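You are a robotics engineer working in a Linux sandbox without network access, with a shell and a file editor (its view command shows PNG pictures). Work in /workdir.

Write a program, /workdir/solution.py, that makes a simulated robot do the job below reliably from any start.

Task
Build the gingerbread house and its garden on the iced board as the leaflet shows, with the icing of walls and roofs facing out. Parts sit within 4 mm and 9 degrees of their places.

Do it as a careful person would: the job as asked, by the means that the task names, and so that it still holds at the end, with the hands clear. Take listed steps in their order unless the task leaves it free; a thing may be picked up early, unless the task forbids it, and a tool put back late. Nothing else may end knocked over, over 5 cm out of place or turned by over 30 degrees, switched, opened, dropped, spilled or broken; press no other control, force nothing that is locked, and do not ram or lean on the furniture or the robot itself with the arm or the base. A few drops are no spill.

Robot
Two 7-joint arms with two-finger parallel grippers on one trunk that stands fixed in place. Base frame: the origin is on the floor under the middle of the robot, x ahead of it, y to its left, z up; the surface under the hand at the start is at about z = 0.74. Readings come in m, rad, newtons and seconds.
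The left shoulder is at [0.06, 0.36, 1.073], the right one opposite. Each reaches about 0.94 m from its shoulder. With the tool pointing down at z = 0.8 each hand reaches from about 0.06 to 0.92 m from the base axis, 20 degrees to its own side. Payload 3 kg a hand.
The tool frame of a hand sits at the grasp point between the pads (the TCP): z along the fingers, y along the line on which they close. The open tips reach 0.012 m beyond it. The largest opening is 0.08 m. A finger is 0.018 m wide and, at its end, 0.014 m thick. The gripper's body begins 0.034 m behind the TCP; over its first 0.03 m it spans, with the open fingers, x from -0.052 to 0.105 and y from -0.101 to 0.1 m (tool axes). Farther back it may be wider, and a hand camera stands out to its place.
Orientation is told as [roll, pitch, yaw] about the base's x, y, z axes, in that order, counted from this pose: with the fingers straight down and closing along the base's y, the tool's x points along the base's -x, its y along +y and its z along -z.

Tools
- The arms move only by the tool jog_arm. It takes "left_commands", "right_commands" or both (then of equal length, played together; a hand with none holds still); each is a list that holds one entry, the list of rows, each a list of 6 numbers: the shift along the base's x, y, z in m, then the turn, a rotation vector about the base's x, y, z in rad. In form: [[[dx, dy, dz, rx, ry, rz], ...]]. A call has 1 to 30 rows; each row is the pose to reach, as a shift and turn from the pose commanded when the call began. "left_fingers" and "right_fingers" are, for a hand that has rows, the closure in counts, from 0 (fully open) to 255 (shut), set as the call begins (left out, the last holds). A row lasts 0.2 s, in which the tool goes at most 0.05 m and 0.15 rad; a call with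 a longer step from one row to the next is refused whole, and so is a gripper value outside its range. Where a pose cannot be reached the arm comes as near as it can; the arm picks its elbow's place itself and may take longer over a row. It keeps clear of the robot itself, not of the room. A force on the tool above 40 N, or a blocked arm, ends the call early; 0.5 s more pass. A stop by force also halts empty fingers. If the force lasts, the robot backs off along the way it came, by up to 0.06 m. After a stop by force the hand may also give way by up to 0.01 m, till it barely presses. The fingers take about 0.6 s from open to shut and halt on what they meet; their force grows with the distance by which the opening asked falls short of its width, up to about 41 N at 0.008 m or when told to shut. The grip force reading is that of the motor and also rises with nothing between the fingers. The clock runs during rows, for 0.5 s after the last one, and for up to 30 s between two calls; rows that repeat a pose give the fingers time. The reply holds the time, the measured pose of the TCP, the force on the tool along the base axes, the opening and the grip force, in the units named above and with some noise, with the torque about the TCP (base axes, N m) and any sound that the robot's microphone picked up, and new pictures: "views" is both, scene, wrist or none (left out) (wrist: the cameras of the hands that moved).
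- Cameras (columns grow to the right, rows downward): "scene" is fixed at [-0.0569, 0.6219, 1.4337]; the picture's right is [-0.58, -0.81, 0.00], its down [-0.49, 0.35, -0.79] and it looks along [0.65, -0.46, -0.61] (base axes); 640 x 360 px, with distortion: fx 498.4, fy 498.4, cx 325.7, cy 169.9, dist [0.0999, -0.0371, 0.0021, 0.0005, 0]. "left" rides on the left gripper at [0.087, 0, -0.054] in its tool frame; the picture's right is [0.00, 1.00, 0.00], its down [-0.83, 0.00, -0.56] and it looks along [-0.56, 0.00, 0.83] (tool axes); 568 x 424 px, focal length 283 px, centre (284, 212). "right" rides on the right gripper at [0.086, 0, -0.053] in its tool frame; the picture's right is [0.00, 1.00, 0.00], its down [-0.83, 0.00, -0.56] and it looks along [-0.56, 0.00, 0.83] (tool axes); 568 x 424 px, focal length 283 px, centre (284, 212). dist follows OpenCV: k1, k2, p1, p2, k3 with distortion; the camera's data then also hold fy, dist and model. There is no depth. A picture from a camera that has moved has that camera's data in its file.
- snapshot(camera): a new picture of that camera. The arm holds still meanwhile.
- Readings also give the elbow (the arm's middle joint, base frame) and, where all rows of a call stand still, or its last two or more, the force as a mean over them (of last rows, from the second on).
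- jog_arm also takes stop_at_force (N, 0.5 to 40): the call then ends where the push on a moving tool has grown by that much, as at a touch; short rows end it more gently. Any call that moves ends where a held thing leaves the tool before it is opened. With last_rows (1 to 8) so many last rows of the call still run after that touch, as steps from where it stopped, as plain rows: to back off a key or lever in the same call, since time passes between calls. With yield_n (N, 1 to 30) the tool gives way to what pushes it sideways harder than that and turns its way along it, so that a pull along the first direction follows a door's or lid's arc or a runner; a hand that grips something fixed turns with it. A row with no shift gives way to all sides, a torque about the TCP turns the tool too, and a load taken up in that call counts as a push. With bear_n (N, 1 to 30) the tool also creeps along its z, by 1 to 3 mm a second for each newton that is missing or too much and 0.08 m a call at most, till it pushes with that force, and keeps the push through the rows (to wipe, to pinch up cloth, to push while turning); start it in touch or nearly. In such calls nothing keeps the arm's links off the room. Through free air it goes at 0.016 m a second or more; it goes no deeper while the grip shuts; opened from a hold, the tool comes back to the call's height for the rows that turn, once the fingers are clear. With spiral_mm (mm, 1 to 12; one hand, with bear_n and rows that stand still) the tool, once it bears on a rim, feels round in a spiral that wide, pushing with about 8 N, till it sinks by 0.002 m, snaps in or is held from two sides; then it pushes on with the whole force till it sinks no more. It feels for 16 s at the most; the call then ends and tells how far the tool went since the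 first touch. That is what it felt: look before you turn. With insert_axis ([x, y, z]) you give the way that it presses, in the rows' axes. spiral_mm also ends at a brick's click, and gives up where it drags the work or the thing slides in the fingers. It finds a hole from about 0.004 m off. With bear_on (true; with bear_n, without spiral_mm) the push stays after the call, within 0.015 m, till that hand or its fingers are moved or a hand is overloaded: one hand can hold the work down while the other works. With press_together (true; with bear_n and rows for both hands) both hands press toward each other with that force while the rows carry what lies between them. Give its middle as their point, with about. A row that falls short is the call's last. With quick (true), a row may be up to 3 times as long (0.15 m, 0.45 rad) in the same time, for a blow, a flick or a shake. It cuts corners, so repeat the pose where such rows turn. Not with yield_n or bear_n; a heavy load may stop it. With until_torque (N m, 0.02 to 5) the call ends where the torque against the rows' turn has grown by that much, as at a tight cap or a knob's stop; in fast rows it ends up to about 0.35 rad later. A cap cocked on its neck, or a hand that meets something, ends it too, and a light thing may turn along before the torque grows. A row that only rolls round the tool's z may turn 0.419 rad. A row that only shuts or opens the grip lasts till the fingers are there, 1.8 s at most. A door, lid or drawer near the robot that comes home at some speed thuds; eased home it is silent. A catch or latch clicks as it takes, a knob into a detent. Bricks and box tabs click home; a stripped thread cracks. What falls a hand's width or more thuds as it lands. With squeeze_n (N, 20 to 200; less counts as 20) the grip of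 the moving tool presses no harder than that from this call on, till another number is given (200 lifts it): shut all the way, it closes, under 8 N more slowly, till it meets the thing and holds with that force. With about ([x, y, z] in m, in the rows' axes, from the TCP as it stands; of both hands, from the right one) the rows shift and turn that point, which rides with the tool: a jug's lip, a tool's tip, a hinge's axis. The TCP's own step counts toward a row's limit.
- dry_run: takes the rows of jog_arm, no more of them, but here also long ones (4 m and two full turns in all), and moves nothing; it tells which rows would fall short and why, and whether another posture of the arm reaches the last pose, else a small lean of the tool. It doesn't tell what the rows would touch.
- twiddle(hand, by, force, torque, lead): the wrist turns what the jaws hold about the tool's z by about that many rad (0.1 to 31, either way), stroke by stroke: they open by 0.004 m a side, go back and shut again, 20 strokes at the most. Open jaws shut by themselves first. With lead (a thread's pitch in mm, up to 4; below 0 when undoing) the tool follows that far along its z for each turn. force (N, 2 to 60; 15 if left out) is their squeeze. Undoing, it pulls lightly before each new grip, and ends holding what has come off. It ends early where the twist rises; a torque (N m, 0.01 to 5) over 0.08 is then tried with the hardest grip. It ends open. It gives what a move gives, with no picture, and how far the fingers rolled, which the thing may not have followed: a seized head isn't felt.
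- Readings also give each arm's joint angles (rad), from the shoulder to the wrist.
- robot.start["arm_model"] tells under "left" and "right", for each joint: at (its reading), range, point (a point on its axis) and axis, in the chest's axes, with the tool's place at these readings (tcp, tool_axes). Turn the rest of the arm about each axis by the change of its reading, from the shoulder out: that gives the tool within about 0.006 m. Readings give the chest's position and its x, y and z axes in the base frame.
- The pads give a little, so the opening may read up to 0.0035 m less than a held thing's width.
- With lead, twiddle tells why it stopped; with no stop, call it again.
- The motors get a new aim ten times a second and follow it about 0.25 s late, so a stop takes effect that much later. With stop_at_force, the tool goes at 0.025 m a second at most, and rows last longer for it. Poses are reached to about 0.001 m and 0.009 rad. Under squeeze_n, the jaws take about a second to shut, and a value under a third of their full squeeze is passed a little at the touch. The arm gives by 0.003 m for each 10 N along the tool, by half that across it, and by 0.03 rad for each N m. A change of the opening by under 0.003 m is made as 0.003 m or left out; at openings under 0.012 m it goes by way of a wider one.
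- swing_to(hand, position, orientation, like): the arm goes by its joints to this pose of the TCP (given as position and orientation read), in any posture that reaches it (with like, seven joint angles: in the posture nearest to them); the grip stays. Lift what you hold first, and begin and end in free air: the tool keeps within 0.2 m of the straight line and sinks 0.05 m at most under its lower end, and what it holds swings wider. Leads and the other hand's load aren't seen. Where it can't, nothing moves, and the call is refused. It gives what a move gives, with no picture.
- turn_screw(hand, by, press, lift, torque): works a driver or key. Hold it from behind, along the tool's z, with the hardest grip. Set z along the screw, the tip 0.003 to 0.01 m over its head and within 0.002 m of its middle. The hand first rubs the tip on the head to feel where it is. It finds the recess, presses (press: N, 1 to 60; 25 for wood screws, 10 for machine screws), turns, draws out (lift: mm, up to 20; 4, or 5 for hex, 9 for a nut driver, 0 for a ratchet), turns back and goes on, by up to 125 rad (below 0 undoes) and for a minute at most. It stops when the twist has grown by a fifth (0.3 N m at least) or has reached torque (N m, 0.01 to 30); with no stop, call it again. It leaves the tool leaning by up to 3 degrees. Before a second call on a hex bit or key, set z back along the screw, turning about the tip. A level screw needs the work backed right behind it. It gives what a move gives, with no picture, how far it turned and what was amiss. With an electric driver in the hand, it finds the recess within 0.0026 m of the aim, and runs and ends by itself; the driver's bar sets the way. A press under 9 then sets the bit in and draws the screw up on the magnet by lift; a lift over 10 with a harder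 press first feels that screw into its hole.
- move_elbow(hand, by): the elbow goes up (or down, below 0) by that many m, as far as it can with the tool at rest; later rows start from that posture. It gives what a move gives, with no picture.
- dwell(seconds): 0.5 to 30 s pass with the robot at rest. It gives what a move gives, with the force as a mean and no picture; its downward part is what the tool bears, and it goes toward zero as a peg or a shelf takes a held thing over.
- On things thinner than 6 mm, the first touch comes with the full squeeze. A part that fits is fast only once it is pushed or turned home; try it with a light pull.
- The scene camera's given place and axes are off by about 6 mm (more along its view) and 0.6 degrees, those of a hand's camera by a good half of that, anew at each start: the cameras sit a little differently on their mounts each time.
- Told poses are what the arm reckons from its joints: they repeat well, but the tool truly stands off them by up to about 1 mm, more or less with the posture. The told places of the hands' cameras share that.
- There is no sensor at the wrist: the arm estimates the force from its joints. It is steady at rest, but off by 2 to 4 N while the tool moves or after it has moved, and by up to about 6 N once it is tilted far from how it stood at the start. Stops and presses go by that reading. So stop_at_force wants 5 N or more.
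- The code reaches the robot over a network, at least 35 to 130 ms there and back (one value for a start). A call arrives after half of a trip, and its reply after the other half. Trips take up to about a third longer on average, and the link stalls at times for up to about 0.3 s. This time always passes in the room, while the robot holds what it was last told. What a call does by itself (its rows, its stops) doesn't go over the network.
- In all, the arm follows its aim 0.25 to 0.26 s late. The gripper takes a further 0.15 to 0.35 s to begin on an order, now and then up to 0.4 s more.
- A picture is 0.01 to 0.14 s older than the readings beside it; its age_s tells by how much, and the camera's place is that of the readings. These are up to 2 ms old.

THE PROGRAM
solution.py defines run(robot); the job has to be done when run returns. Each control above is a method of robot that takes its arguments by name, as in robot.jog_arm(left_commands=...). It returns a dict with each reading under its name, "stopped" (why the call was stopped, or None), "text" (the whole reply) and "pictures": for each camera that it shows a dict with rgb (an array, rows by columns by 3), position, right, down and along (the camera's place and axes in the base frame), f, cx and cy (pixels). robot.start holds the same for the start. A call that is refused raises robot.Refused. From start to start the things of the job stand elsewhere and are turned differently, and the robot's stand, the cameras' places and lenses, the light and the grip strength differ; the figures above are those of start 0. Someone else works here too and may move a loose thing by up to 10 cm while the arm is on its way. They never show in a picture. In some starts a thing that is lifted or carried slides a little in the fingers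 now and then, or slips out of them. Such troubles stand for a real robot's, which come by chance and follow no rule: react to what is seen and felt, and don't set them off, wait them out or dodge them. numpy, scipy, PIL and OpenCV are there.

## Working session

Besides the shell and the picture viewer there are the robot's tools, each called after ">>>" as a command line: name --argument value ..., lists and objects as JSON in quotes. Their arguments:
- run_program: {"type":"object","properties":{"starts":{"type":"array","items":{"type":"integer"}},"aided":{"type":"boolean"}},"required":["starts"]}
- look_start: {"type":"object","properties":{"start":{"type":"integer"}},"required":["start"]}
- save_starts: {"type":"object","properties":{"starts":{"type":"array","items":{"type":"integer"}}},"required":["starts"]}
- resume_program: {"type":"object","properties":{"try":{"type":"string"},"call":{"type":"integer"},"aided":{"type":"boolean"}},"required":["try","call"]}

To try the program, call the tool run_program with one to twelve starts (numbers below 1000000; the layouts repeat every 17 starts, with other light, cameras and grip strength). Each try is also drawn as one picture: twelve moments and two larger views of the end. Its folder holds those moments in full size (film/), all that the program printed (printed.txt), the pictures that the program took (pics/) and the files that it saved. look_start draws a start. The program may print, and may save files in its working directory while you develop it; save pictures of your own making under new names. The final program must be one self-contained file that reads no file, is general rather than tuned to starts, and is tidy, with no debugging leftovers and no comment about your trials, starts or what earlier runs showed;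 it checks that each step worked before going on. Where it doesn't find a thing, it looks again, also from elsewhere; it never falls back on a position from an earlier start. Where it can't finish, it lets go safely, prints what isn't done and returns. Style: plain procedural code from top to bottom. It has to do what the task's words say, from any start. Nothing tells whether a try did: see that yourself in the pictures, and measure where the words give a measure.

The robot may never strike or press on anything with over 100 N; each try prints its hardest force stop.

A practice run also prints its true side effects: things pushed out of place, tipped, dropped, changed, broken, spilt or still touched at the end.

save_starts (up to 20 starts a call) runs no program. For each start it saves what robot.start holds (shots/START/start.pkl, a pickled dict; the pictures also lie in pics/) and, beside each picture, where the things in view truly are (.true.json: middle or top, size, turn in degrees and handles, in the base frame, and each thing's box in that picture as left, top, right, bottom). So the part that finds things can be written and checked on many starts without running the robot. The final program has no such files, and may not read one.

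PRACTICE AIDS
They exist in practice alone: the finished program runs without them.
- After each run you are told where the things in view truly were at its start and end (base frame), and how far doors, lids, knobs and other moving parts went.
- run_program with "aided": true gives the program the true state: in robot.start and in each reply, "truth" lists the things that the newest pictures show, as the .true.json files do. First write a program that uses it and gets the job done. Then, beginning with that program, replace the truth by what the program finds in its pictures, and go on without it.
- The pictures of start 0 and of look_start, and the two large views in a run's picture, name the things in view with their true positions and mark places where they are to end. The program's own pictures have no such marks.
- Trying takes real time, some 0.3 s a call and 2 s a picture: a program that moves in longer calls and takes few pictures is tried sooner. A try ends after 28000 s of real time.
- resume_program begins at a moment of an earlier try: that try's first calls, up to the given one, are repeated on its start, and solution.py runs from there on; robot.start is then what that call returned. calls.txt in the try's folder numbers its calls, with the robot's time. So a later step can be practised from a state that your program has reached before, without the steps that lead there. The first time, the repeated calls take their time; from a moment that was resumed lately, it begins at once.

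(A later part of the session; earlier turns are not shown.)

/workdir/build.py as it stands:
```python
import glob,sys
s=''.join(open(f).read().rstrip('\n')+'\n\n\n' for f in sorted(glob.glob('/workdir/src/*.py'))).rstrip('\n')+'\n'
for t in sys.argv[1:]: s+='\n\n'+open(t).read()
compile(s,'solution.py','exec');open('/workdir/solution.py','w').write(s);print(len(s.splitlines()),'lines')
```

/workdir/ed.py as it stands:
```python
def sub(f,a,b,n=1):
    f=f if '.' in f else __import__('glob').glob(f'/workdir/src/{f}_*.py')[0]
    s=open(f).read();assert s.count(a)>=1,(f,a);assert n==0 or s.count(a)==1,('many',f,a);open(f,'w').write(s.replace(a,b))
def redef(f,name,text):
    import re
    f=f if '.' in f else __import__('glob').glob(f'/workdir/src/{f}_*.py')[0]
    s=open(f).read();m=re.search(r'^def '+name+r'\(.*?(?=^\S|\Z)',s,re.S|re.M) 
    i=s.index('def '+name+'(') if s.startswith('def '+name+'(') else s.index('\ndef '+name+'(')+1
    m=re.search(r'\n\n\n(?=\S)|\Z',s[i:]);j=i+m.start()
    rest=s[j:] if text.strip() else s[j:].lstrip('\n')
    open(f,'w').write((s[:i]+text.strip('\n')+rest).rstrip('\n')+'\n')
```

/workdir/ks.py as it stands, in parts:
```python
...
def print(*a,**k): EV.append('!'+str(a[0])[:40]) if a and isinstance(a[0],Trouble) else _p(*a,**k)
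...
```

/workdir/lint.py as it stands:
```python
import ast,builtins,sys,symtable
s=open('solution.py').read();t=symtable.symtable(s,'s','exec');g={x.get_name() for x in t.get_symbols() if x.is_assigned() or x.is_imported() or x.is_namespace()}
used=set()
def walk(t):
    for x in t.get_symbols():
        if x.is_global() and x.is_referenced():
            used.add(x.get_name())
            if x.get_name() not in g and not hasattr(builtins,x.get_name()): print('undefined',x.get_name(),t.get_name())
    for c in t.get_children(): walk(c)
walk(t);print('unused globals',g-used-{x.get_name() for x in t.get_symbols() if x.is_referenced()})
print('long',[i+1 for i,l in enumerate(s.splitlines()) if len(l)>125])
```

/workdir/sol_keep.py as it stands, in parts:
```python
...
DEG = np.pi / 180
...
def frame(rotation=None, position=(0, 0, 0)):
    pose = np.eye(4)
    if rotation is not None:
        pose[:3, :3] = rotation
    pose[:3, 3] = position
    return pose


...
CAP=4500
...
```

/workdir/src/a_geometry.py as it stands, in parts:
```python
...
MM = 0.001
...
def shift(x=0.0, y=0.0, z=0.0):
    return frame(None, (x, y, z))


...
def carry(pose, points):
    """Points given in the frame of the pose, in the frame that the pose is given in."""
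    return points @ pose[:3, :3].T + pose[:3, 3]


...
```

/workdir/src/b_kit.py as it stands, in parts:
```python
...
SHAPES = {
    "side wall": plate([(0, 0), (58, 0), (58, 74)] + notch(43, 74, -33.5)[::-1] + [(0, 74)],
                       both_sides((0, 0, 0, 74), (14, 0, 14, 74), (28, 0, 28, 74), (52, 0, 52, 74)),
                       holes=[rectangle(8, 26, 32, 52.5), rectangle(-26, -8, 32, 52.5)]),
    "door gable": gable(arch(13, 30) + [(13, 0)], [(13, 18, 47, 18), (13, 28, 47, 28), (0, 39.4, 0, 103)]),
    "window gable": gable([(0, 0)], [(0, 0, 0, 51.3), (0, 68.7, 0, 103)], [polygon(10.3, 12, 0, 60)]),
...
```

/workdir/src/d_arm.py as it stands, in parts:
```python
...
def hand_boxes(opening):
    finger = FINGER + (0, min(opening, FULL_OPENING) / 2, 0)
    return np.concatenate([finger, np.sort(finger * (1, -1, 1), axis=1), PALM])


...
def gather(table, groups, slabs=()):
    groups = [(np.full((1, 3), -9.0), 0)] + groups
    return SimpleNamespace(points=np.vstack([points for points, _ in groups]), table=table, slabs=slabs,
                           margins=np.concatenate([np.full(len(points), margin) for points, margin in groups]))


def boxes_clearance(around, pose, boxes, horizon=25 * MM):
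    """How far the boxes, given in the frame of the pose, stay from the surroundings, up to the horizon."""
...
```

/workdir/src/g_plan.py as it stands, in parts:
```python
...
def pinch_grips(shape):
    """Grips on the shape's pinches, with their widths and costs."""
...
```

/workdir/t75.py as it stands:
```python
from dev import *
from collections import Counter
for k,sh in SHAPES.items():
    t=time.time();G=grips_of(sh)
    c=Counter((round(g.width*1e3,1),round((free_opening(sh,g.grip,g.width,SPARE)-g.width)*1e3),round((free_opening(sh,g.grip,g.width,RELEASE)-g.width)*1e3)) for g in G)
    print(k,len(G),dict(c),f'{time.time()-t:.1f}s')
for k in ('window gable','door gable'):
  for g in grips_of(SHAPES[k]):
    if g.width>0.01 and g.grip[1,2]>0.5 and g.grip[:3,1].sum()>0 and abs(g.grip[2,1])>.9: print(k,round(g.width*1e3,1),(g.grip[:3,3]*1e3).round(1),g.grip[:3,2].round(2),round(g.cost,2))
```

```bash
cd /workdir && cat x_gab.py; cat e23.py; cat ks.py; cat tail_log.py; cat tail_resume.py; cat cfg.py
```

```text
DUMP='029_start139/d0269_plan.pkl';ONLY=3;CAP=420
def build(job):
    part=[p for p in job.parts if p['kind']=='window gable'][0];hand='right'
    def tr(): return [(t['centre'],t['yaw'],t['tilt']) for t in job.reading.get('truth') or [] if 'window' in t['name']]
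    for a,b,theta,depth,under in ((0,50.5,45,2,3.5),(69.5,103,45,2,3.5),(0,50.5,30,1.5,3.5)):
        a,b=np.array([0,0,a])*MM,np.array([0,0,b])*MM;w=np.linalg.norm(b-a);best=[]
        for R in tool_frames(unit(b-a)):
            if abs(abs(R[1,2])-np.cos(theta*DEG))<0.01:
                s=np.sign(R[1,2]);corner=np.array([9*np.sign(R[1,0])*s,0,10.5])*MM
                g=frame(R,(a+b)/2+np.array([0,s*depth*MM,0])-R@corner);T=part['pose']@g
                if T[2,2]<0:
                    c=solve_joints(job.arms[hand],T[None])[1][0];cl=stop_clearance(surroundings(job,[part]),T,w,make_stop(part['pose'],10*MM,5*MM))
                    if np.isfinite(c) and cl>0: best.append((c+T[0,2]*-1,g,cl))
        if not best: log('none',a,b,theta);continue
        c,g,cl=min(best,key=lambda x:x[0]);T=part['pose']@g
        log('try',a,b,theta,c,cl,T[:3,2])
        travel(job,hand,T@shift(z=-STAND_OFF),w+5*MM)
        ch=seen_change(job,part,hand);part['pose']=ch@part['pose'];T=part['pose']@g;log('seen',tw(ch),tr(),job.reading[hand+'_opening'])
        st=follow(job,hand,[shifted(T,15*MM*UP)],5*MM,stop_at_force=TOUCH) or follow(job,hand,[T],1.5*MM,stop_at_force=TOUCH)
        log('in',st,rel(job.aim[hand],T),job.reading[hand+'_ft_force']);take_view(job,hand);dump('x',job,VIEWS[-1:])
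        set_opening(job,hand,w-under*MM);log('closed',job.reading[hand+'_opening'],grip_force(job,hand))
        if grip_force(job,hand)<4: set_opening(job,hand,w-(under+3.2)*MM);log('closed',job.reading[hand+'_opening'],grip_force(job,hand))
        A=job.aim[hand]
        for P,s in ((shifted(A,0.04*UP),5*MM),(shifted(A,np.array([-0.06,0,0.05]))@turn(z=0.2),30*MM),(shifted(A,0.04*UP),30*MM),(shifted(A,1*MM*UP),3*MM)):
            st=follow(job,hand,[P],s);take_view(job,hand);dump('x',job,VIEWS[-1:]);log('moved',st,job.reading[hand+'_opening'],grip_force(job,hand),tr())
        set_opening(job,hand,w+5*MM);follow(job,hand,[shifted(A,0.05*UP)],5*MM)
        look_after(job,part,False);log('after',tr())
from ed import *
sub('b','''def gable(foot, holes=(), pinches=()):
''','''def gable(foot, pinches, holes=()):
    """A gable is too wide for the hand. Lying flat, it is pinched with one finger in its doorway or window."""
''')
sub('b','both_sides((45.5, -1.5, 59.2, 62.1), *pinches), holes=holes)','both_sides(*pinches), holes=holes)')
sub('b','pinches=[(13, 18, 47, 18), (13, 8, 47, 8)]),','[(13, 18, 47, 18), (13, 28, 47, 28), (0, 39.4, 0, 103)]),')
sub('b','gable([(0, 0)], [polygon(10.3, 12, 0, 60)])','gable([(0, 0)], [(0, 0, 0, 51.3), (0, 68.7, 0, 103)], [polygon(10.3, 12, 0, 60)])')
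sub('g','''HOVER = 20''','''SNUG = 5 * MM                     # but no more than this with one finger in a hole
HOVER = 20''')
sub('g','''                side = -6 * np.sign(slant) * (abs(slant) > 0.1)
                depths.append((side, (2.1 - lowest - side * slant) / abs(rotation[1, 2])))
''','''                for side in {-aside * np.sign(slant) * (abs(slant) > 0.1) for aside in (6, 9 if abs(slant) > 0.6 else 6)}:
                    depths.append((side, (2.1 - lowest - side * slant) / abs(rotation[1, 2])))
''')
sub('g','''def grips_of(''','''def free_opening(shape, grip, width, spare):
    """How wide the fingers open around a grip: by that spare, unless the back of one would meet the part."""
    own = gather(-1, [(shape["skin"], 0)])
    wide, snug = [boxes_clearance(own, grip, hand_boxes(width + each), MM) for each in (spare, SNUG)]
    return min(width + (SNUG if wide < snug - 0.3 * MM else spare), FULL_OPENING)


def grips_of(''')
sub('j','''def approach(job, hold, pose):''','''def approach(job, part, hold, pose):''')
sub('j','''    spare = hold.stop.spare if hasattr(hold, "stop") else SPARE
    travel(job, hold.hand, pose @ hold.grip @ shift(z=-STAND_OFF), min(hold.width + spare, FULL_OPENING))
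''','''    opening = free_opening(part["shape"], hold.grip, hold.width, hold.stop.spare if hasattr(hold, "stop") else SPARE)
    travel(job, hold.hand, pose @ hold.grip @ shift(z=-STAND_OFF), opening)
''')
sub('j','approach(job, taker, meeting)','approach(job, part, taker, meeting)')
sub('j','approach(job, plan.first, plan.first.stop.pose)','approach(job, part, plan.first, plan.first.stop.pose)')
sub('j','''        set_opening(job, hand, hold.width + SPARE)
''','''        set_opening(job, hand, free_opening(part["shape"], hold.grip, hold.width, SPARE))
''')
sub('j','''    job.held[hand] = None
    set_opening(job, hand, job.width[hand] + spare)
''','''    shape, job.held[hand] = job.held[hand]["shape"], None
    set_opening(job, hand, free_opening(shape, inverse(job.in_hand[hand]), job.width[hand], spare))
''')
# kinematic drop test: python ks.py first last [kinds]
exec(open('/workdir/dev.py').read())
import sys,os,traceback
V=int(os.environ.get('V',0))
BASES=['014_start0','014_start9','014_start14','014_start22','014_start36','018_start104','019_start122','019_start126','019_start124','019_start134']+os.environ.get('B','').split()
class Fake:
    Refused=KeyError
    def __init__(s,job): s.job=job;s.cmd=dict(job.aim);s.w=dict.fromkeys(HANDS,0);s.r=dict(job.reading,stopped=None);s.t=0
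    def setp(s,h,T,J):
        s.r[h+'_position']=T[:3,3]-s.job.bias[h];s.r[h+'_orientation']=Rotation.from_matrix(T[:3,:3]@FINGERS_DOWN).as_euler('xyz');s.r[h+'_joint angles']=J
    def jog_arm(s,**k):
        h='left' if 'left_commands' in k else 'right';c=s.cmd[h];J=np.array(s.r[h+'_joint angles']);rows=np.array(k[h+'_commands'][0]);s.t+=.2*len(rows)+.7
        for r in rows[np.unique(np.linspace(len(rows)-1,0,max(1,int(np.linalg.norm(rows[-1]*(30,30,30,4,4,4))))).astype(int))]:
            T=frame((turn(*r[3:])@c)[:3,:3],c[:3,3]+r[:3]);J2,cost=solve_joints(s.job.arms[h],T[None],J[None],'ranges')
            if not np.isfinite(cost[0]): break
            J=J2[0];s.cmd[h]=T;s.setp(h,T,J)
        if h+'_fingers' in k: s.r[h+'_opening']=max(.08*(1-k[h+'_fingers']/255),s.w[h]);s.r[h+'_grasp_force']=5
        return dict(s.r)
    def dry_run(s,**k): return dict(text='')
    def swing_to(s,hand,like,**k): s.r[hand+'_joint angles']=like;return dict(s.r)
def take_view(job,hand): job.robot.t+=1;return {}
def in_scene(job,v,w=()): return v
def on_board(job,v): return dict(sag=np.zeros(3))
def tracked_fit(job,shape,pose,*a): return SimpleNamespace(pose=pose,sureness=1,evidence=100,colour=1)
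def glance_over(*a): pass
def is_hidden(*a): return False
def look_after(job,part,lost):
    if lost:
        T=part['pose'];rests=RESTS[1:3] if part['shape']['plate'] or part['kind']=='roof' else RESTS
        part['pose']=settled(job,part['shape'],settle(job,part,middle_of(part)[:2],job.random,T[:3,:3]))
def find_parts(job,p): pass
EV=[]
def wrap(name,before=None,after=None):
    f=globals()[name]
    def g(*a,**k):
        if before: before(*a,**k)
        r=f(*a,**k)
        if after: after(r,*a,**k)
        return r
    globals()[name]=g
wrap('close_on',lambda job,part,hold,tool:job.robot.w.__setitem__(hold.hand,hold.width))
wrap('let_go',lambda job,hand,*a:job.robot.w.__setitem__(hand,0))
def _m(job,part,P):
    EV.append(('' if part is PART[0] else part['kind']+':')+P.first.hand[0]+f'{P.first.width*1e3:.0f}'+('>put' if P.last and floor_height(job,P.last.stop.pose[:3,3])>job.table else '>rest' if P.last else '>rough' if hasattr(P.first,'rough') else '>meet')+(f"(g{min(h.gap for h in(P.first,P.last) if hasattr(h,'gap'))*1e3:.0f})" if hasattr(P.first,'gap') else ''))
    if V: print(desc(P.first) if hasattr(P.first,'stop') else '',P.last and desc(P.last))
wrap('move_part',_m)
wrap('push',lambda *a:EV.append('push'));wrap('set_down',lambda *a:EV.append('setdown'))
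_p=print
def print(*a,**k): EV.append('!'+str(a[0])[:40]) if a and isinstance(a[0],Trouble) else _p(*a,**k)
PART=[None]
def settle(job,part,xy,rng,R0=None):
    sh=part['shape'];P=np.vstack([carry(t['pose'],t['shape']['skin']) for t in standing_things(job) if t is not part]);H=np.full((400,400),job.table,np.float32)
    ij=np.rint((P[:,:2]-xy)/.002+200).astype(int);ok=((ij>=0)&(ij<400)).all(1);np.maximum.at(H,tuple(ij[ok].T),P[ok,2]);H=cv2.dilate(H,np.ones((2,2),np.uint8))
    S=sh['skin'][::3]-sh['middle'];R=(turn(z=rng.uniform(0,6.28))@RESTS[rng.choice([1,2] if sh['plate'] or part['kind']=='roof' else 6)])[:3,:3];R=R if R0 is None else R0;xy0=xy;xy=xy.copy()
    def z(R,xy):
        p=S@R.T;ij=np.clip(np.rint((p[:,:2]+xy-xy0)/.002+200).astype(int),0,399);return (H[tuple(ij.T)]-p[:,2]).max()
    b=z(R,xy)
    for sc in np.geomspace(.3,.005,500):
        R2=turn(*rng.normal(0,sc,2),0)[:3,:3]@R;xy2=xy+rng.normal(0,sc*.004,2);c=z(R2,xy2)
        if c<b-2e-5: R,b,xy=R2,c,xy2
    return frame(R,np.r_[xy,b])@shift(*-sh['middle'])
def setup(seed,kinds=None):
    rng=np.random.default_rng(seed);base=BASES[rng.integers(len(BASES))]
    job,_,d=load(base,os.path.basename(sorted(glob.glob(f'runs/{base}/d*_plan.pkl'))[0])[1:-4]);job.setbacks={h:[] for h in HANDS}
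    n=rng.choice([i for i,s in enumerate(STEPS) if not kinds or any(k in s['kind'] for k in kinds)])
    for i,st in enumerate(STEPS):
        goal=job.board['pose']@st['pose']
        part=min([p for p in job.parts if p['kind']==st['kind'] and 'done' not in p],key=lambda p:np.linalg.norm((p['pose']-goal)[:3,3]-(0,np.sign(st['pose'][1,3]),0)))
        if i==n: break
        part['pose']=goal;part['done']=1
    if not os.environ.get('NODROP'):
        xy=part['pose'][:2,3]+rng.uniform(0,1)*(goal-part['pose'])[:2,3]+rng.normal(0,.03,2);part['pose']=settled(job,part['shape'],settle(job,part,xy,rng))
    job.robot=Fake(job);PART[0]=part
    return job,part,st,base
if __name__=='__main__':
  seeds=range(int(sys.argv[1]),int(sys.argv[2])) if sys.argv[1].isdigit() else map(int,sys.argv[2].split(','))
  for seed in seeds:
    job,part,st,base=setup(seed,sys.argv[3].split(',') if len(sys.argv)>3 else None);EV.clear();t=time.time();m=carry(inverse(job.board['pose']),middle_of(part))*1e3
    tilt=np.degrees(np.arccos(min(1,np.abs(part['pose'][2,:3]).max())))
    for leg in range(8):
        if st['name'] in done_steps(job): break
        try: work_on(job,st)
        except Stuck as e: EV.append('STUCK');break
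        except Trouble as e: EV.append('!'+str(e)[:40])
        except Exception: _p(traceback.format_exc());break
    _p(seed,base[9:],'OK  ' if st['name'] in done_steps(job) else 'FAIL',st['name'],m.round().astype(int),f't{tilt:.0f}',*EV,f'{time.time()-t:.0f}s',flush=True)
import pickle,time,traceback,json
np.set_printoptions(suppress=True,linewidth=200,precision=2)
LOG=open('log.txt','w');CNT=[0];JOB=[None];ONLY=globals().get('ONLY',99);SAVE=globals().get('SAVE',True)
def log(*a):
    j=JOB[0];print(f"[{CNT[0]} {j.reading['t'] if j else 0:.0f}s]",*a,file=LOG,flush=True)
def slim(v): return {k:x for k,x in v.items() if k not in('image','maps','depth','known','gains','edges')}
def state(job):
    return dict(parts=[(p['kind'],p['pose']) for p in job.parts],held={h:[i for i,p in enumerate(job.parts) if p is job.held[h]] for h in HANDS},in_hand=dict(job.in_hand),width=dict(job.width),board=job.board and job.board['pose'],table=job.table,
      leaflet=job.leaflet and job.leaflet['pose'],racks=[(f['pose'],f['shape']['box']) for f in job.fixtures[2:]],mount=job.mount,offset=job.offset,bias=job.bias,sag=dict(job.sag),balance=job.balance,lens=job.lens,arms=job.arms,aim=dict(job.aim),setbacks=job.setbacks,
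      reading={k:v for k,v in job.reading.items() if k!='pictures'},calls=CNT[0])
def dump(name,job,views=(),**k):
    if SAVE:
        vs=[]
        for v in views:
            v=slim(v);p=dict(v['picture']);p['rgb']=cv2.imencode('.jpg',p['rgb'][...,::-1],[1,97,cv2.IMWRITE_JPEG_SAMPLING_FACTOR,cv2.IMWRITE_JPEG_SAMPLING_FACTOR_444])[1];v['picture']=p;vs.append(v)
        pickle.dump(dict(state(job),views=vs,**k),open(f'd{CNT[0]:04d}_{name}.pkl','wb'))
def tw(T): t=to_twist(T);return f"{(t[:3]*1000).round(1)}{np.degrees(t[3:]).round(1)}"
def rel(a,b): return f"{((a[:3,3]-b[:3,3])*1000).round(1)}{np.degrees(rotation_vector(a@inverse(b))).round(1)}"
def tru(job,part,pose):
    T=[t for t in job.reading.get('truth') or [] if part['kind'].split()[-1] in t['name']]
    if not T: return ''
    c=carry(pose,part['shape']['corners']);c=(c.min(0)+c.max(0))/2;t=min(T,key=lambda t:np.linalg.norm(c-t['centre']))
    return f" TRUE{((np.array(t['centre'])-c)*1000).round(1)} yaw{t['yaw']} tilt{t['tilt']}"
def desc(h,base=None):
    T=(h.stop.pose if base is None else base)@h.grip if base is not None or hasattr(h,'stop') else h.grip
    return f"{h.hand[0]} w{h.width*1000:.0f} p{(h.grip[:3,3]*1000).round().astype(int)} z{T[:3,2].round(2)} c{h.cost:.1f}"+(f" g{h.gap*1000:.1f} s{h.stop.cost:.1f}" if hasattr(h,'gap') else '')
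def wrap(name,before=None,after=None):
    f=globals()[name]
    def g(*a,**k):
        c=before(*a,**k) if before else None;t0=time.process_time()
        r=f(*a,**k)
        if after: after(r,time.process_time()-t0,*a,**k)
        return r
    globals()[name]=g
class Spy:
    def __init__(s,r): s.r=r;s.start=r.start;s.Refused=r.Refused
    def __getattr__(s,n):
        def f(**k):
            CNT[0]+=1;r=getattr(s.r,n)(**k)
            if n=='jog_arm' and r['stopped']:
                h='left' if 'left_commands' in k else 'right';log('  STOP',h,r['stopped'][:70],'F',r[h+'_ft_force'],'at',r[h+'_position'])
            return r
        return f
GOAL=[None]
wrap('find_plan',None,lambda P,t,job,part,stops,without=():log("  try without",[p["kind"] for p in without],bool(P)) if without else (dump('plan',job,part=[i for i,p in enumerate(job.parts) if p is part][0],stops=stops),log('PLAN',part['kind'],f'{t:.0f}s',P and (desc(P.first)+' > '+(desc(P.last)+(' GOAL' if any(P.last.stop is s for s in stops) else ' REST') if P.last else 'MEET '+desc(P.taker,P.meeting)+str(P.meeting[:3,3]))))))
wrap('pushing_plan',None,lambda P,t,job,part:log('PUSH',part['kind'],f'{t:.0f}s',P and (P.hand,P.opening,tw(P.start),P.stroke*1000)))
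wrap('rough_plan',None,lambda P,t,job,part:log('ROUGH',part['kind'],f'{t:.0f}s',P and desc(P.first)))
wrap('turning_plan',None,lambda P,t,job,part:log('TURN',part['kind'],f'{t:.0f}s',P and desc(P.first)+' > '+desc(P.last)))
wrap('set_down',lambda job,hand:log('SETDOWN',hand))
wrap('glance_over',None,lambda r,t,job,*a:job.doubts and log('  DOUBTS',job.doubts,f'{t:.0f}s'))
wrap('put',lambda job,part,hold:GOAL.__setitem__(0,hold.stop.pose))
wrap('watch',None,lambda r,t,job,hold,*a:log('  watch',f'{t:.0f}s',job.watching and (tw(job.watching.aim@job.lens[job.watching.hand]),job.watching.shown is not None and round(job.watching.shown[2,3]-job.watching.pose[2,3],2))))
def _hb(job,hand,views,*a): PRE[0]=shifted(tool_pose(job,hand),job.sag[hand])@job.in_hand[hand]
def _held(r,t,job,hand,views,*a):
    p=job.held[hand];fit=TR[0];dump('held',job,views,hand=hand,fit=fit.pose,start=PRE[0])
    g=GOAL[0] if GOAL[0] is not None else fit.pose
    log(f"  held s{fit.sureness:.2f} n{fit.evidence} {TR[1]} ch",rel(fit.pose,PRE[0]),'goal',rel(fit.pose,nearest_twin(p['shape'],fit.pose,g)),tru(job,p,fit.pose))
PRE=[None];TR=[None,None,None];ALL=[]
wrap('fit_held',_hb,_held)
def _tr(r,t,job,shape,pose,*a): TR[:]=r,('stay' if r is ALL[0] else f'MOVED from {ALL[0].sureness:.2f}')+f'/{len(ALL)}',pose;LAST[0]=(r,pose)
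wrap('tracked_fit',lambda *a:ALL.clear(),_tr)
LAST=[None]
wrap('judged_fit',None,lambda r,t,shape,pose,*a,**k:(LAST.__setitem__(0,(r,pose)),ALL.append(r) if len(ALL)<30 else 0))
def _tv(v,t,job,hand): VIEWS.append(v);del VIEWS[:-2]
VIEWS=[];wrap('take_view',None,_tv)
def _co(job,part,hold,tool):
    r,p=LAST[0];dump('grip',job,VIEWS[-1:],fit=r.pose,start=p,kind=part['kind']);log(f"  grip s{r.sureness:.2f} c{r.colour:.1f} n{r.evidence} {TR[1]}",rel(r.pose,p),tru(job,part,r.pose))
wrap('close_on',_co,lambda r,t,job,part,hold,tool:log('  opening',job.reading[hold.hand+'_opening'],f'w{hold.width*1e3:.1f}',grip_force(job,hold.hand),'F',job.reading[hold.hand+'_ft_force']))
def _cp(r,t,job,part,hand):
    dump('placed',job,VIEWS);log('  PLACED',part['kind'],f's{TR[0].sureness:.2f} n{TR[0].evidence} {TR[1]}',part['pose'] is not None and (rel(part['pose'],nearest_twin(part['shape'],part['pose'],GOAL[0]))+tru(job,part,part['pose'])))
wrap('check_placed',None,_cp)
_review=review
def review(job,part,views,doubt):
    old=part['pose'];_review(job,part,views,doubt)
    if part['pose'] is not old: log('  REVIEW',part['kind'],'lost' if part['pose'] is None else rel(part['pose'],old),f"s{LAST[0][0].sureness:.2f}")
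wrap('search_near',lambda job,point,views:dump('near',job,views,point=point),lambda r,t,job,point,views:log('  NEAR',point,f'{t:.0f}s missing',[p['kind'] for p in missing_parts(job)],len(r)))
wrap('search_table',lambda job:dump('table',job,job.overview),lambda r,t,job:log('  TABLE',f'{t:.0f}s missing',[p['kind'] for p in missing_parts(job)],len(r)))
wrap('calibrate',lambda job,views,things,r:len(things)>1 and dump('calib',job,views),lambda r,t,job,views,things,re:log('  CALIB',f'{r:.2f} {t:.0f}s',tw(things[0]['pose']),[(tw(job.mount[h]),(job.offset[h]*1000).round(1),(job.bias[h]*1000).round(1)) for h in HANDS]))
wrap('search',None,lambda r,t,job,shape,*a:log('    search',[k for k in SHAPES if SHAPES[k] is shape][0],r and f"s{r.sureness:.2f} {tw(r.pose)}") if job.fixtures[2:] and not job.overview or r is None or r.sureness<.6 else None)
_init=Trouble.__init__
def _ti(s,*a):
    _init(s,*a);log('TROUBLE',*a,LAST[0] and f"s{LAST[0][0].sureness:.2f} n{LAST[0][0].evidence}")
    if JOB[0].board: dump('trouble',JOB[0],VIEWS,fit=LAST[0] and LAST[0][0].pose)
Trouble.__init__=_ti
wrap('new_job',None,lambda job,t,robot:JOB.__setitem__(0,job))
T0=time.time()
def _wo(job,step):
    if STEPS.index(step)>=ONLY if False else [s['name'] for s in STEPS].index(step['name'])>=ONLY: raise SystemError('only')
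    if time.time()-T0>globals().get('CAP',9999): log('CAP');raise SystemError('cap')
    log('STEP',step['name'])
wrap('work_on',_wo)
_run=run
def run(robot):
    t0=time.time()
    try: _run(Spy(robot))
    except SystemError: pass
    except Exception: log(traceback.format_exc());print(traceback.format_exc()[-600:])
    job=JOB[0];dump('end',job);print(f'{CNT[0]} calls {time.time()-t0:.0f}s real {time.process_time():.0f}s cpu {__import__("resource").getrusage(0).ru_maxrss>>10}MB')
    if job.board:
        for st in STEPS:
            ps=[p for p in job.parts if p['kind']==st['kind'] and p['pose'] is not None];g=job.board['pose']@st['pose']
            if ps: p=min(ps,key=lambda p:misfit(p['shape'],p['pose'],g)[0]);log('END',st['name'],rel(p['pose'],nearest_twin(p['shape'],p['pose'],g)))
import pickle
def new_job(robot):
    d=pickle.load(open('/workdir/runs/'+DUMP,'rb'))
    job=SimpleNamespace(robot=robot,random=np.random.default_rng(1),watching=None,overview=[],doubts=[],**{k:d[k] for k in('reading','table','in_hand','width','mount','balance','lens','arms','aim','setbacks','offset','bias','sag')})
    job.parts=[dict(kind=k,shape=SHAPES[k],pose=T) for k,T in d['parts']];job.held={h:job.parts[i[0]] if i else None for h,i in d['held'].items()}
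    job.board=dict(shape=BOARD,pose=d['board']);job.leaflet=dict(shape=LEAFLET,pose=d['leaflet'],margin=3*MM);job.fixtures=[job.leaflet,job.board]
    for T,b in d['racks']: job.fixtures.append(dict(shape=rack_shape(b[0,0]/MM,b[1,0]/MM),pose=T))
    return job
def survey(job): pass
CAP=4500
```

```bash
cd /workdir && export OMP_NUM_THREADS=1 OPENBLAS_NUM_THREADS=1 && cat > t76.py <<'E'
from dev import *
sh=SHAPES['window gable']
own=gather(-1,[(sh['skin'],0)])
for grip,w,c in pinch_grips(sh):
    if grip[1,2]>0.6 and grip[2,1]>0 and grip[0,2]>=-0.01:
        corner=carry(grip,np.array([(9,0,10.5),(-9,0,10.5)])*MM);corner=corner[corner[:,1].argmax()]
        if corner[1]>4*MM: continue
        print(round(w*1e3,1),(grip[:3,3]*1e3).round(1),grip[:3,2].round(2),'corner',(corner*1e3).round(1),[round(1e3*boxes_clearance(own,grip@shift(z=d*MM),hand_boxes(w+e*MM),2*MM),2) for d,e in((1.2,2),(0,2),(0,5),(1.2,5),(-12,12))])
E
python t76.py; grep -n "def polygon" -A6 src/a_geometry.py; grep -n "def box_distance" -A8 src/*.py; cat runs/035*/log.txt | cut -c1-200
```

```text
51.3 [ -3.2 -11.7  25.6] [ 0.71  0.71 -0.  ] corner [-2.1  2.1 25.6] [np.float64(-0.08), np.float64(-0.08), np.float64(0.03), np.float64(0.03), 2.0]
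51.3 [  1.  -11.7  25.6] [ 0.71  0.71 -0.  ] corner [ 2.1  2.1 25.6] [np.float64(-0.91), np.float64(0.06), np.float64(-0.35), np.float64(-1.02), 2.0]
51.3 [  0.3 -11.5  25.6] [ 0.5   0.87 -0.  ] corner [-2.3  2.1 25.6] [np.float64(-0.68), np.float64(0.35), np.float64(0.06), np.float64(-0.85), 2.0]
51.3 [  3.4 -10.4  25.6] [ 0.26  0.97 -0.  ] corner [-2.5  2.1 25.6] [np.float64(-2.98), np.float64(-1.95), np.float64(-1.95), np.float64(-3.15), 2.0]
51.3 [-0.  -8.4 25.6] [ 0.  1. -0.] corner [-9.   2.1 25.6] [np.float64(-0.99), np.float64(-0.99), np.float64(-1.38), np.float64(-1.38), 2.0]
34.3 [ -3.2 -11.7  85.9] [ 0.71  0.71 -0.  ] corner [-2.1  2.1 85.9] [np.float64(0.03), np.float64(0.03), np.float64(-0.38), np.float64(-0.38), 2.0]
34.3 [  1.  -11.7  85.9] [ 0.71  0.71 -0.  ] corner [ 2.1  2.1 85.9] [np.float64(-0.42), np.float64(-0.08), np.float64(0.06), np.float64(-1.02), 2.0]
34.3 [  0.3 -11.5  85.9] [ 0.5   0.87 -0.  ] corner [-2.3  2.1 85.9] [np.float64(-0.42), np.float64(0.06), np.float64(0.35), np.float64(-0.85), 2.0]
34.3 [  3.4 -10.4  85.9] [ 0.26  0.97 -0.  ] corner [-2.5  2.1 85.9] [np.float64(-3.15), np.float64(-1.95), np.float64(-1.8), np.float64(-2.98), 2.0]
34.3 [-0.  -8.4 85.9] [ 0.  1. -0.] corner [-9.   2.1 85.9] [np.float64(-0.99), np.float64(-0.99), np.float64(-1.38), np.float64(-1.38), 2.0]
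118:def polygon(radius, corners, x=0.0, z=0.0):
119-    angles = (np.arange(corners) + 0.5) * 2 * np.pi / corners
120-    return list(zip(x + radius * np.cos(angles), z + radius * np.sin(angles)))
121-
122-
123-def mirrored(half):
124-    """A whole outline from its right half."""
src/a_geometry.py:285:def box_distance(boxes, points):
src/a_geometry.py-286-    """Signed distance of each point from the nearest of the boxes."""
src/a_geometry.py-287-    columns = np.ascontiguousarray(points.T)
src/a_geometry.py-288-    beyond = np.maximum(boxes[:, 0, :, None] - columns, columns - boxes[:, 1, :, None])
src/a_geometry.py-289-    outside = np.maximum(beyond, 0)
src/a_geometry.py-290-    return (np.sqrt(np.sum(outside * outside, 1)) + np.minimum(beyond.max(1), 0)).min(0)
[0 546s] try [0. 0. 0.] [0.   0.   0.05] 45 0.46376325178507244 0.0007856075325981836 [ 0.    0.71 -0.71]
[4 551s] seen [-0.   2.2  0.8][ 0.   0.  -0.1] [([0.808, -0.243, 0.755], -90.0, 90)] 0.055
[6 557s] in None [0.  0.  0.9][ 0. -0.  0.] [-0.5, -1.9, 4.3]
[9 560s] closed 0.0488 6.1
[11 563s] moved None 0.0486 6.2 [([0.81, -0.241, 0.792], -90.0, 89)]
[13 565s] moved None 0.0486 5.7 [([0.749, -0.238, 0.806], -98.0, 81)]
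[15 567s] moved None 0.0488 6.1 [([0.81, -0.241, 0.793], -90.0, 90)]
[17 572s] moved None 0.0486 5.3 [([0.81, -0.242, 0.754], -90.0, 90)]
[51 639s]   NEAR [ 0.81 -0.24  0.76] 3s missing [] 0
[51 639s] after [([0.809, -0.241, 0.755], -90.0, 90)]
[51 639s] none [0.   0.   0.07] [0.  0.  0.1] 45
[51 639s] try [0. 0. 0.] [0.   0.   0.05] 30 0.18088158145596064 0.0014868669581260495 [ 0.    0.5  -0.87]
[55 648s] seen [-6.1 -2.5  6. ][-0.3  0.5  0. ] [([0.809, -0.241, 0.755], -90.0, 90)] 0.0556
[57 651s]   STOP right stopped in row 11 (right hand): the force on the tool changed by as mu F [-0.5, -1.5, 0.1] at [0.836, -0.2384, 0.7682]
[57 654s] in stopped in row 11 (right hand): the force on the tool changed by as much as was asked; the commanded pose now lies on the row's line, as far along as the tool got [0.9 0.3 3. ][ 0.  -0.1 
[59 656s] closed 0.0479 5.7
[61 660s] moved None 0.0479 5.1 [([0.811, -0.239, 0.793], -90.0, 90)]
[63 662s] moved None 0.0477 4.5 [([0.75, -0.235, 0.806], -100.0, 84)]
[65 664s] moved None 0.0479 5.0 [([0.811, -0.24, 0.793], -90.0, 90)]
[67 668s] moved None 0.0479 4.8 [([0.811, -0.24, 0.755], -90.0, 90)]
[101 738s]   REVIEW window gable [1.9 0.8 1. ][ 0.2 -0.6 -0.6] s0.74
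[101 738s]   NEAR [ 0.81 -0.24  0.76] 5s missing [] 0
[101 738s] after [([0.811, -0.24, 0.755], -91.0, 90)]
[103 748s] END left wall [-0.  -0.1  0. ][-0.  -0.1  0. ]
[103 748s] END right wall [-0.2  0.5  0. ][-0.  -0.1 -0.5]
[103 748s] END rear gable [  59.9 -240.2   -7.4][-126.9    0.8  127. ]
[103 748s] END front gable [138.5 244.9 -18. ][-0.  -0.1 -0.1]
[103 748s] END door [ -53.  -414.6  -10. ][ 0.  -0.1 55.9]
[103 748s] END left roof [-211.8  324.  -122.1][ 35.3 -35.  -84.3]
[103 748s] END right roof [-211.7  384.2  -78.2][-35.4  34.9 -84.2]
[103 748s] END ridge [ -49.7  245.4 -102.2][ 0.  -0.1 90. ]
[103 748s] END chimney [ 157.2  288.4 -130.3][-0.  -0.1  3.9]
[103 748s] END tall fir foot [ 20.7 277.2 -10. ][-0.  -0.1 -0. ]
[103 748s] END short fir foot [  20.  -276.8   -9.9][-0.  -0.1  0.4]
[103 748s] END tall fir tip [ 95.4 277.1 -18. ][ 0.  -0.1 89.9]
[103 748s] END short fir tip [  95.1 -277.   -17.9][ -0.1  -0.  -89.9]
[103 748s] END left red gumdrop [ -15.8 -253.7  -14.1][-0.  -0.1 -0. ]
[103 748s] END right red gumdrop [ -15.7 -193.7  -14. ][-0.  -0.1 -0. ]
[103 748s] END left yellow gumdrop [-92.2 -83.2 -14.1][-0.  -0.1 -0. ]
[103 748s] END right yellow gumdrop [-92.2 -23.2 -14.1][-0.  -0.1 -0. ]
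[103 748s] END left fence [  80.  -313.   -10.1][-0.  -0.1  0.3]
[103 748s] END right fence [  80.1 -127.   -10.1][-0.  -0.1  0.3]
```

```bash
cd /workdir && export OMP_NUM_THREADS=1 OPENBLAS_NUM_THREADS=1 && cat > t76.py <<'E'
from dev import *
sh=SHAPES['window gable']
own=gather(-1,[(sh['skin'],0)])
for a,b in ((0,51.3),(0,51),(0,50.5),(68.7,103),(69,103)):
 for th in (30,45,60):
  for reach in (0.8,1.3,1.8):
   out=[]
   for cx in (-3,-2,-1,0,1,2):
    w=(b-a)*MM;s,c=np.sin(th*DEG),np.cos(th*DEG);z=np.array([s,c,0]);y=np.array([0,0,1.]);R=np.c_[np.cross(y,z),y,z]
    corner=np.array([9*np.sign(R[1,0]),0,10.5])*MM
    grip=frame(R,np.array([cx,reach,(a+b)/2])*MM-R@corner)
    out.append(' '.join('%5.2f'%(1e3*boxes_clearance(own,grip@shift(z=d*MM),hand_boxes(w+e*MM),2*MM)) for d,e in((1.2,2),(0,5))))
   print(a,b,th,reach,' | '.join(out))
E
python t76.py
```

```text
0 51.3 30 0.8  0.65  0.65 |  0.15  0.67 | -0.35  0.56 | -0.68  0.06 | -0.99 -0.44 | -1.02 -0.68
0 51.3 30 1.3  0.22  0.65 | -0.28  0.63 | -0.62  0.13 | -0.99 -0.37 | -0.99 -0.68 | -1.45 -1.02
0 51.3 30 1.8 -0.22  0.65 | -0.55  0.20 | -0.99 -0.30 | -0.99 -0.68 | -1.38 -1.02 | -1.88 -1.02
0 51.3 45 0.8 -0.07  0.34 |  0.64  0.65 |  1.00  0.65 |  1.00  0.77 |  0.56  1.30 | -0.15  0.64
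0 51.3 45 1.3 -0.08 -0.01 |  0.29  0.65 |  0.99  0.65 |  0.91  0.65 |  0.20  0.99 | -0.42  0.29
0 51.3 45 1.8 -0.37 -0.37 | -0.07  0.34 |  0.64  0.65 |  0.56  0.65 | -0.15  0.64 | -0.62 -0.07
0 51.3 60 0.8 -0.42 -1.02 | -0.42 -0.65 | -0.15 -0.15 |  0.06  0.35 |  0.56  0.65 |  1.00  0.65
0 51.3 60 1.3 -0.75 -1.42 | -0.42 -1.02 | -0.42 -0.58 | -0.08 -0.08 |  0.13  0.42 |  0.63  0.65
0 51.3 60 1.8 -1.18 -1.59 | -0.68 -1.35 | -0.42 -1.02 | -0.42 -0.52 | -0.08 -0.02 |  0.20  0.48
0 51 30 0.8  0.65  0.95 |  0.15  0.97 | -0.35  0.56 | -0.72  0.06 | -1.18 -0.38 | -1.29 -0.65
0 51 30 1.3  0.22  0.95 | -0.28  0.63 | -0.72  0.13 | -1.12 -0.37 | -1.29 -0.58 | -1.45 -0.72
0 51 30 1.8 -0.22  0.70 | -0.72  0.20 | -1.05 -0.30 | -1.29 -0.52 | -1.38 -0.72 | -1.88 -0.72
0 51 45 0.8 -0.07  0.34 |  0.64  0.95 |  0.95  0.95 |  0.95  1.04 |  0.56  1.35 | -0.15  0.64
0 51 45 1.3 -0.38 -0.01 |  0.29  0.70 |  0.95  0.95 |  0.91  0.95 |  0.20  0.99 | -0.50  0.29
0 51 45 1.8 -0.38 -0.37 | -0.07  0.34 |  0.64  0.95 |  0.56  0.95 | -0.15  0.64 | -0.72 -0.07
0 51 60 0.8 -0.72 -0.98 | -0.65 -0.65 | -0.38 -0.15 |  0.06  0.35 |  0.56  0.85 |  0.95  0.95
0 51 60 1.3 -0.75 -1.29 | -0.72 -0.92 | -0.58 -0.58 | -0.37 -0.08 |  0.13  0.42 |  0.63  0.92
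0 51 60 1.8 -1.18 -1.29 | -0.72 -1.29 | -0.72 -0.85 | -0.52 -0.52 | -0.30 -0.02 |  0.20  0.48
0 50.5 30 0.8  0.45  1.45 |  0.15  1.07 | -0.35  0.57 | -0.85  0.13 | -1.22 -0.15 | -1.68 -0.29
0 50.5 30 1.3  0.22  1.14 | -0.28  0.64 | -0.78  0.17 | -1.22 -0.08 | -1.62 -0.29 | -1.79 -0.29
0 50.5 30 1.8 -0.22  0.71 | -0.72  0.23 | -1.22 -0.02 | -1.55 -0.29 | -1.79 -0.29 | -1.79 -0.68
0 50.5 45 0.8 -0.07  0.34 |  0.64  0.89 |  0.45  1.45 |  0.45  1.51 |  0.45  1.35 | -0.15  0.65
0 50.5 45 1.3 -0.42 -0.01 |  0.29  0.68 |  0.45  1.17 |  0.45  1.45 |  0.20  1.00 | -0.50  0.31
0 50.5 45 1.8 -0.77 -0.22 | -0.07  0.34 |  0.45  0.89 |  0.45  1.35 | -0.15  0.65 | -0.86  0.12
0 50.5 60 0.8 -1.15 -0.79 | -0.88 -0.48 | -0.44 -0.15 |  0.06  0.35 |  0.45  0.83 |  0.45  1.23
0 50.5 60 1.3 -1.22 -0.79 | -1.08 -0.79 | -0.87 -0.42 | -0.37 -0.08 |  0.13  0.42 |  0.45  0.88
0 50.5 60 1.8 -1.22 -1.18 | -1.22 -0.79 | -1.02 -0.79 | -0.80 -0.35 | -0.30 -0.02 |  0.20  0.48
68.7 103 30 0.8  0.36  0.77 | -0.08  0.65 | -0.35  0.65 | -0.42  0.35 | -0.52 -0.15 | -1.02 -0.65
68.7 103 30 1.3 -0.07  0.65 | -0.28  0.65 | -0.42  0.42 | -0.45 -0.08 | -0.95 -0.58 | -1.45 -1.02
68.7 103 30 1.8 -0.22  0.65 | -0.42  0.48 | -0.42 -0.02 | -0.88 -0.52 | -1.38 -1.02 | -1.88 -1.35
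68.7 103 45 0.8  0.34 -0.07 |  1.00  0.64 |  1.00  1.30 |  0.85  0.77 |  0.15  0.65 | -0.15  0.65
68.7 103 45 1.3 -0.01 -0.42 |  0.70  0.29 |  1.00  0.99 |  0.50  0.65 | -0.08  0.65 | -0.42  0.65
68.7 103 45 1.8 -0.37 -0.68 |  0.34 -0.07 |  0.85  0.64 |  0.15  0.65 | -0.15  0.65 | -0.42  0.34
68.7 103 60 0.8 -0.98 -1.02 | -0.48 -0.68 | -0.15 -0.44 |  0.35  0.06 |  0.85  0.56 |  0.98  0.67
68.7 103 60 1.3 -0.99 -1.02 | -0.92 -1.02 | -0.42 -0.68 | -0.08 -0.37 |  0.42  0.13 |  0.73  0.63
68.7 103 60 1.8 -1.18 -1.18 | -0.99 -1.02 | -0.85 -1.02 | -0.42 -0.68 | -0.02 -0.30 |  0.48  0.20
69 103 30 0.8  0.36  1.03 | -0.14  0.95 | -0.38  0.85 | -0.72  0.35 | -0.72 -0.15 | -1.02 -0.65
69 103 30 1.3 -0.07  0.95 | -0.38  0.92 | -0.72  0.42 | -0.72 -0.08 | -0.95 -0.58 | -1.45 -0.92
69 103 30 1.8 -0.38  0.81 | -0.72  0.48 | -0.72 -0.02 | -0.88 -0.52 | -1.38 -0.85 | -1.88 -1.29
69 103 45 0.8  0.34 -0.07 |  0.95  0.64 |  0.95  1.35 |  0.85  1.04 |  0.15  0.95 | -0.38  0.95
69 103 45 1.3 -0.01 -0.38 |  0.70  0.29 |  0.95  0.99 |  0.50  0.95 | -0.21  0.95 | -0.50  0.70
69 103 45 1.8 -0.37 -0.38 |  0.34 -0.07 |  0.85  0.64 |  0.15  0.95 | -0.38  0.95 | -0.72  0.34
69 103 60 0.8 -0.98 -0.72 | -0.65 -0.65 | -0.15 -0.38 |  0.35  0.06 |  0.85  0.56 |  0.95  0.97
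69 103 60 1.3 -1.29 -0.75 | -0.92 -0.72 | -0.58 -0.58 | -0.08 -0.37 |  0.42  0.13 |  0.73  0.63
69 103 60 1.8 -1.29 -1.18 | -1.29 -0.72 | -0.85 -0.72 | -0.52 -0.52 | -0.02 -0.30 |  0.48  0.20
```

```bash
cd /workdir && export OMP_NUM_THREADS=1 OPENBLAS_NUM_THREADS=1 && cat > e24.py <<'E'
from ed import *
sub('g','''                for side in {-aside * np.sign(slant) * (abs(slant) > 0.1) for aside in (6, 9 if abs(slant) > 0.6 else 6)}:
                    depths.append((side, (2.1 - lowest - side * slant) / abs(rotation[1, 2])))
''','''                side = -np.sign(slant) * (7.2 if abs(slant) > 0.6 else 6 if abs(slant) > 0.1 else 0)
                depths.append((side, (2.1 - lowest - side * slant) / abs(rotation[1, 2])))
''')
E
python e24.py && python build.py && python lint.py; python t75.py | cut -c1-330
```

```text
2873 lines
unused globals {'run'}
long []
side wall 2570 {(np.float64(74.0), 6, 6): 792, (6.0, 12, 7): 1778} 2.2s
door gable 1712 {(np.float64(34.0), 12, 7): 177, (np.float64(34.0), 5, 7): 84, (np.float64(63.6), 12, 7): 32, (6.0, 12, 7): 1419} 1.5s
window gable 1566 {(np.float64(51.3), 5, 7): 4, (np.float64(51.3), 5, 5): 4, (np.float64(34.3), 5, 7): 4, (np.float64(34.3), 5, 5): 4, (6.0, 12, 7): 1550} 1.3s
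door 1730 {(np.float64(25.0), 12, 7): 766, (np.float64(49.7), 12, 7): 172, (6.0, 12, 7): 792} 1.0s
roof 414 {(np.float64(21.0), 12, 7): 134, (np.float64(62.0), 12, 7): 280} 0.8s
ridge 1930 {(np.float64(38.0), 12, 7): 456, (np.float64(33.0), 12, 7): 72, (6.0, 12, 7): 1402} 1.4s
chimney 970 {(np.float64(26.0), 12, 7): 264, (np.float64(27.4), 12, 7): 186, (np.float64(22.0), 12, 7): 94, (np.float64(23.4), 12, 7): 186, (np.float64(39.7), 12, 7): 240} 0.7s
tall fir foot 1737 {(np.float64(58.0), 12, 7): 172, (np.float64(48.0), 12, 7): 124, (np.float64(37.0), 12, 7): 144, (np.float64(30.0), 12, 7): 141, (6.0, 12, 7): 1156} 1.2s
short fir foot 1410 {(np.float64(50.0), 12, 7): 180, (np.float64(41.4), 12, 7): 138, (np.float64(32.0), 12, 7): 84, (np.float64(30.0), 12, 7): 72, (6.0, 12, 7): 936} 1.0s
tall fir tip 1573 {(np.float64(58.0), 12, 7): 168, (np.float64(48.0), 12, 7): 122, (np.float64(37.0), 12, 7): 148, (6.0, 12, 7): 1135} 1.1s
short fir tip 1314 {(np.float64(50.0), 12, 7): 178, (np.float64(41.4), 12, 7): 120, (np.float64(32.0), 12, 7): 84, (6.0, 12, 7): 932} 0.9s
red gumdrop 720 {(np.float64(17.2), 12, 7): 720} 0.5s
yellow gumdrop 720 {(np.float64(17.2), 12, 7): 720} 0.5s
fence 2056 {(np.float64(74.0), 6, 6): 344, (np.float64(40.0), 12, 7): 556, (6.0, 12, 7): 1156} 1.4s
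window gable 51.3 [ -1.5 -11.7  25.6] [ 0.71  0.71 -0.  ] 2.02
window gable 51.3 [  1.5 -11.7  25.6] [-0.71  0.71  0.  ] 2.02
window gable 34.3 [ -1.5 -11.7  85.9] [ 0.71  0.71 -0.  ] 2.02
window gable 34.3 [  1.5 -11.7  85.9] [-0.71  0.71  0.  ] 2.02
door gable 63.6 [ -1.5 -11.7  71.2] [ 0.71  0.71 -0.  ] 2.02
door gable 63.6 [  0.3 -11.5  71.2] [ 0.5   0.87 -0.  ] 2.0
door gable 63.6 [ 0.   3.  71.2] [ 0.  1. -0.] 0.8
door gable 63.6 [-0.  -1.  71.2] [ 0.  1. -0.] 1.08
door gable 63.6 [-0.  -4.5 71.2] [ 0.  1. -0.] 1.33
door gable 63.6 [-0.  -8.4 71.2] [ 0.  1. -0.] 1.6
door gable 63.6 [ -0.3 -11.5  71.2] [-0.5   0.87  0.  ] 2.0
door gable 63.6 [  1.5 -11.7  71.2] [-0.71  0.71  0.  ] 2.02
```

```bash
cd /workdir && export OMP_NUM_THREADS=1 OPENBLAS_NUM_THREADS=1 && nproc && (timeout 500 python ks.py 0 12 gable > o1.txt 2>&1 & timeout 500 python ks.py 12 24 gable > o2.txt 2>&1; wait; cat o1.txt o2.txt | cut -c1-220); cat > c1.py <<'E'
DUMP='029_start139/d0269_plan.pkl';ONLY=3;CAP=900
E
python build.py c1.py tail_resume.py tail_log.py
```

```text
1
0 124 OK   front gable [112 181  -2] t9 l34>put(g3) 2s
1 36 OK   front gable [ 14 -27  69] t0 l34>put(g3) 2s
2 124 OK   rear gable [ 107 -245   -7] t0 r71>rough(g5) setdown r34>meet(g1) !the right hand finds no way r34>meet(g1) !the right hand finds no way r34>meet(g1) !the right hand finds no way l34>meet(g1) r6>meet l6>put 39
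3 124 OK   rear gable [ 135 -204   -7] t0 r73>rough(g3) setdown l34>meet(g8) r6>meet l6>put 28s
4 126 OK   front gable [114 141   2] t13 l34>meet(g6) r6>meet l6>put 56s
5 122 OK   front gable [16 59 47] t30 r6>put(g5) 3s
6 36 OK   front gable [ 15 155  13] t15 r34>meet(g5) l6>put 61s
7 134 OK   front gable [ 3 -2 69] t0 r34>meet(g8) l6>put 145s
8 126 OK   rear gable [ 43 -14  69] t0 r34>meet(g1) l6>put 4s
9 36 OK   front gable [ 43 195   4] t21 l34>meet(g6) r6>put 75s
10 126 OK   front gable [ 80 202  -5] t0 l34>meet(g4) r6>put 41s
11 9 OK   rear gable [ 145 -141   -7] t16 r70>rough(g2) setdown r51>meet(g7) l6>put 23s
12 122 OK   rear gable [115   9  21] t39 l6>meet(g5) r6>put 5s
13 124 OK   front gable [46 42 72] t36 l34>put(g3) 3s
14 9 OK   front gable [40 73 35] t46 l34>meet(g4) r6>put 4s
15 134 OK   front gable [-18  18  62] t22 l6>put(g5) 3s
16 104 OK   front gable [106 172   0] t8 l34>meet(g3) r6>put 4s
17 126 OK   front gable [ 97 167   0] t10 l34>meet(g8) r6>put 54s
18 124 OK   rear gable [ 119 -101    1] t18 r65>rough(g3) setdown r51>meet(g2) l6>put 27s
19 104 OK   rear gable [107 -41  36] t28 r6>meet(g8) l6>put 5s
20 124 OK   rear gable [ 151 -126   -7] t16 r69>rough(g2) setdown l51>meet(g3) r6>put 25s
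2991 lines
```

>>> resume_program --try "029_start139" --call 269 --aided true

```text
start 139: the program ran to its end; ended at 824 s after 130 calls; force stops 0; side effects: none; picture: runs/036_start139/film.png
truly, at the start (base frame, m): gingerbread side wall middle [0.78, 0.245, 0.781], turned -90.0 degrees; gingerbread side wall middle [0.78, -0.245, 0.781], turned -90.0 degrees; gingerbread door gable middle [0.855, 0.245, 0.796], turned -90.0 degrees; gingerbread window gable middle [0.855, -0.245, 0.796], turned -90.0 degrees; gingerbread roof middle [0.579, 0.332, 0.75], turned 1.0 degrees; gingerbread roof middle [0.649, -0.55, 0.75], turned 121.0 degrees; gingerbread ridge middle [0.71, 0.245, 0.763], turned -90.0 degrees; gingerbread chimney middle [0.917, 0.288, 0.76], turned 94.0 degrees; gingerbread door middle [0.64, -0.41, 0.769], turned -90.0 degrees; tall fir foot middle [0.78, 0.385, 0.788], turned -90.0 degrees; tall fir tip middle [0.855, 0.385, 0.79], turned -90.0 degrees; short fir foot middle [0.78, -0.385, 0.776], turned -90.0 degrees; short fir tip middle [0.855, -0.385, 0.777], turned -90.0 degrees; gingerbread fence middle [0.71, -0.22, 0.764], turned -90.0 degrees; gingerbread fence middle [0.71, -0.33, 0.764], turned -90.0 degrees; gumdrop middle [0.687, 0.438, 0.752], turned 65.0 degrees
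truly, at the end (base frame, m): gingerbread side wall middle [0.76, 0.032, 0.791], turned 180.0 degrees; gingerbread side wall middle [0.76, -0.033, 0.791], turned 0.0 degrees; gingerbread door gable middle [0.855, 0.245, 0.796], turned -90.0 degrees; gingerbread window gable middle [0.802, -0.001, 0.814], turned 90.0 degrees; gingerbread roof middle [0.649, -0.55, 0.75], turned 121.0 degrees; gingerbread ridge middle [0.71, 0.245, 0.763], turned -90.0 degrees; gingerbread door middle [0.64, -0.41, 0.769], turned -90.0 degrees; tall fir foot middle [0.78, 0.385, 0.788], turned -90.0 degrees; short fir foot middle [0.78, -0.385, 0.776], turned -90.0 degrees; short fir tip middle [0.855, -0.385, 0.777], turned -90.0 degrees; gingerbread fence middle [0.779, 0.224, 0.764], turned 90.0 degrees; gingerbread fence middle [0.71, -0.33, 0.764], turned -90.0 degrees; gumdrop middle [0.687, 0.438, 0.752], turned 65.0 degrees; gumdrop middle [0.646, -0.223, 0.752], turned -112.0 degrees; gumdrop middle [0.636, 0.497, 0.752], turned 12.0 degrees; gumdrop middle [0.535, -0.053, 0.752], turned 71.0 degrees
the window gable is stuck: stopped in row 3 (right hand): the force on the tool changed by as much as was asked; the commanded pose now lies on the row's line, as far along as the tool got
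130 calls 226s real 30s cpu 256MB
```

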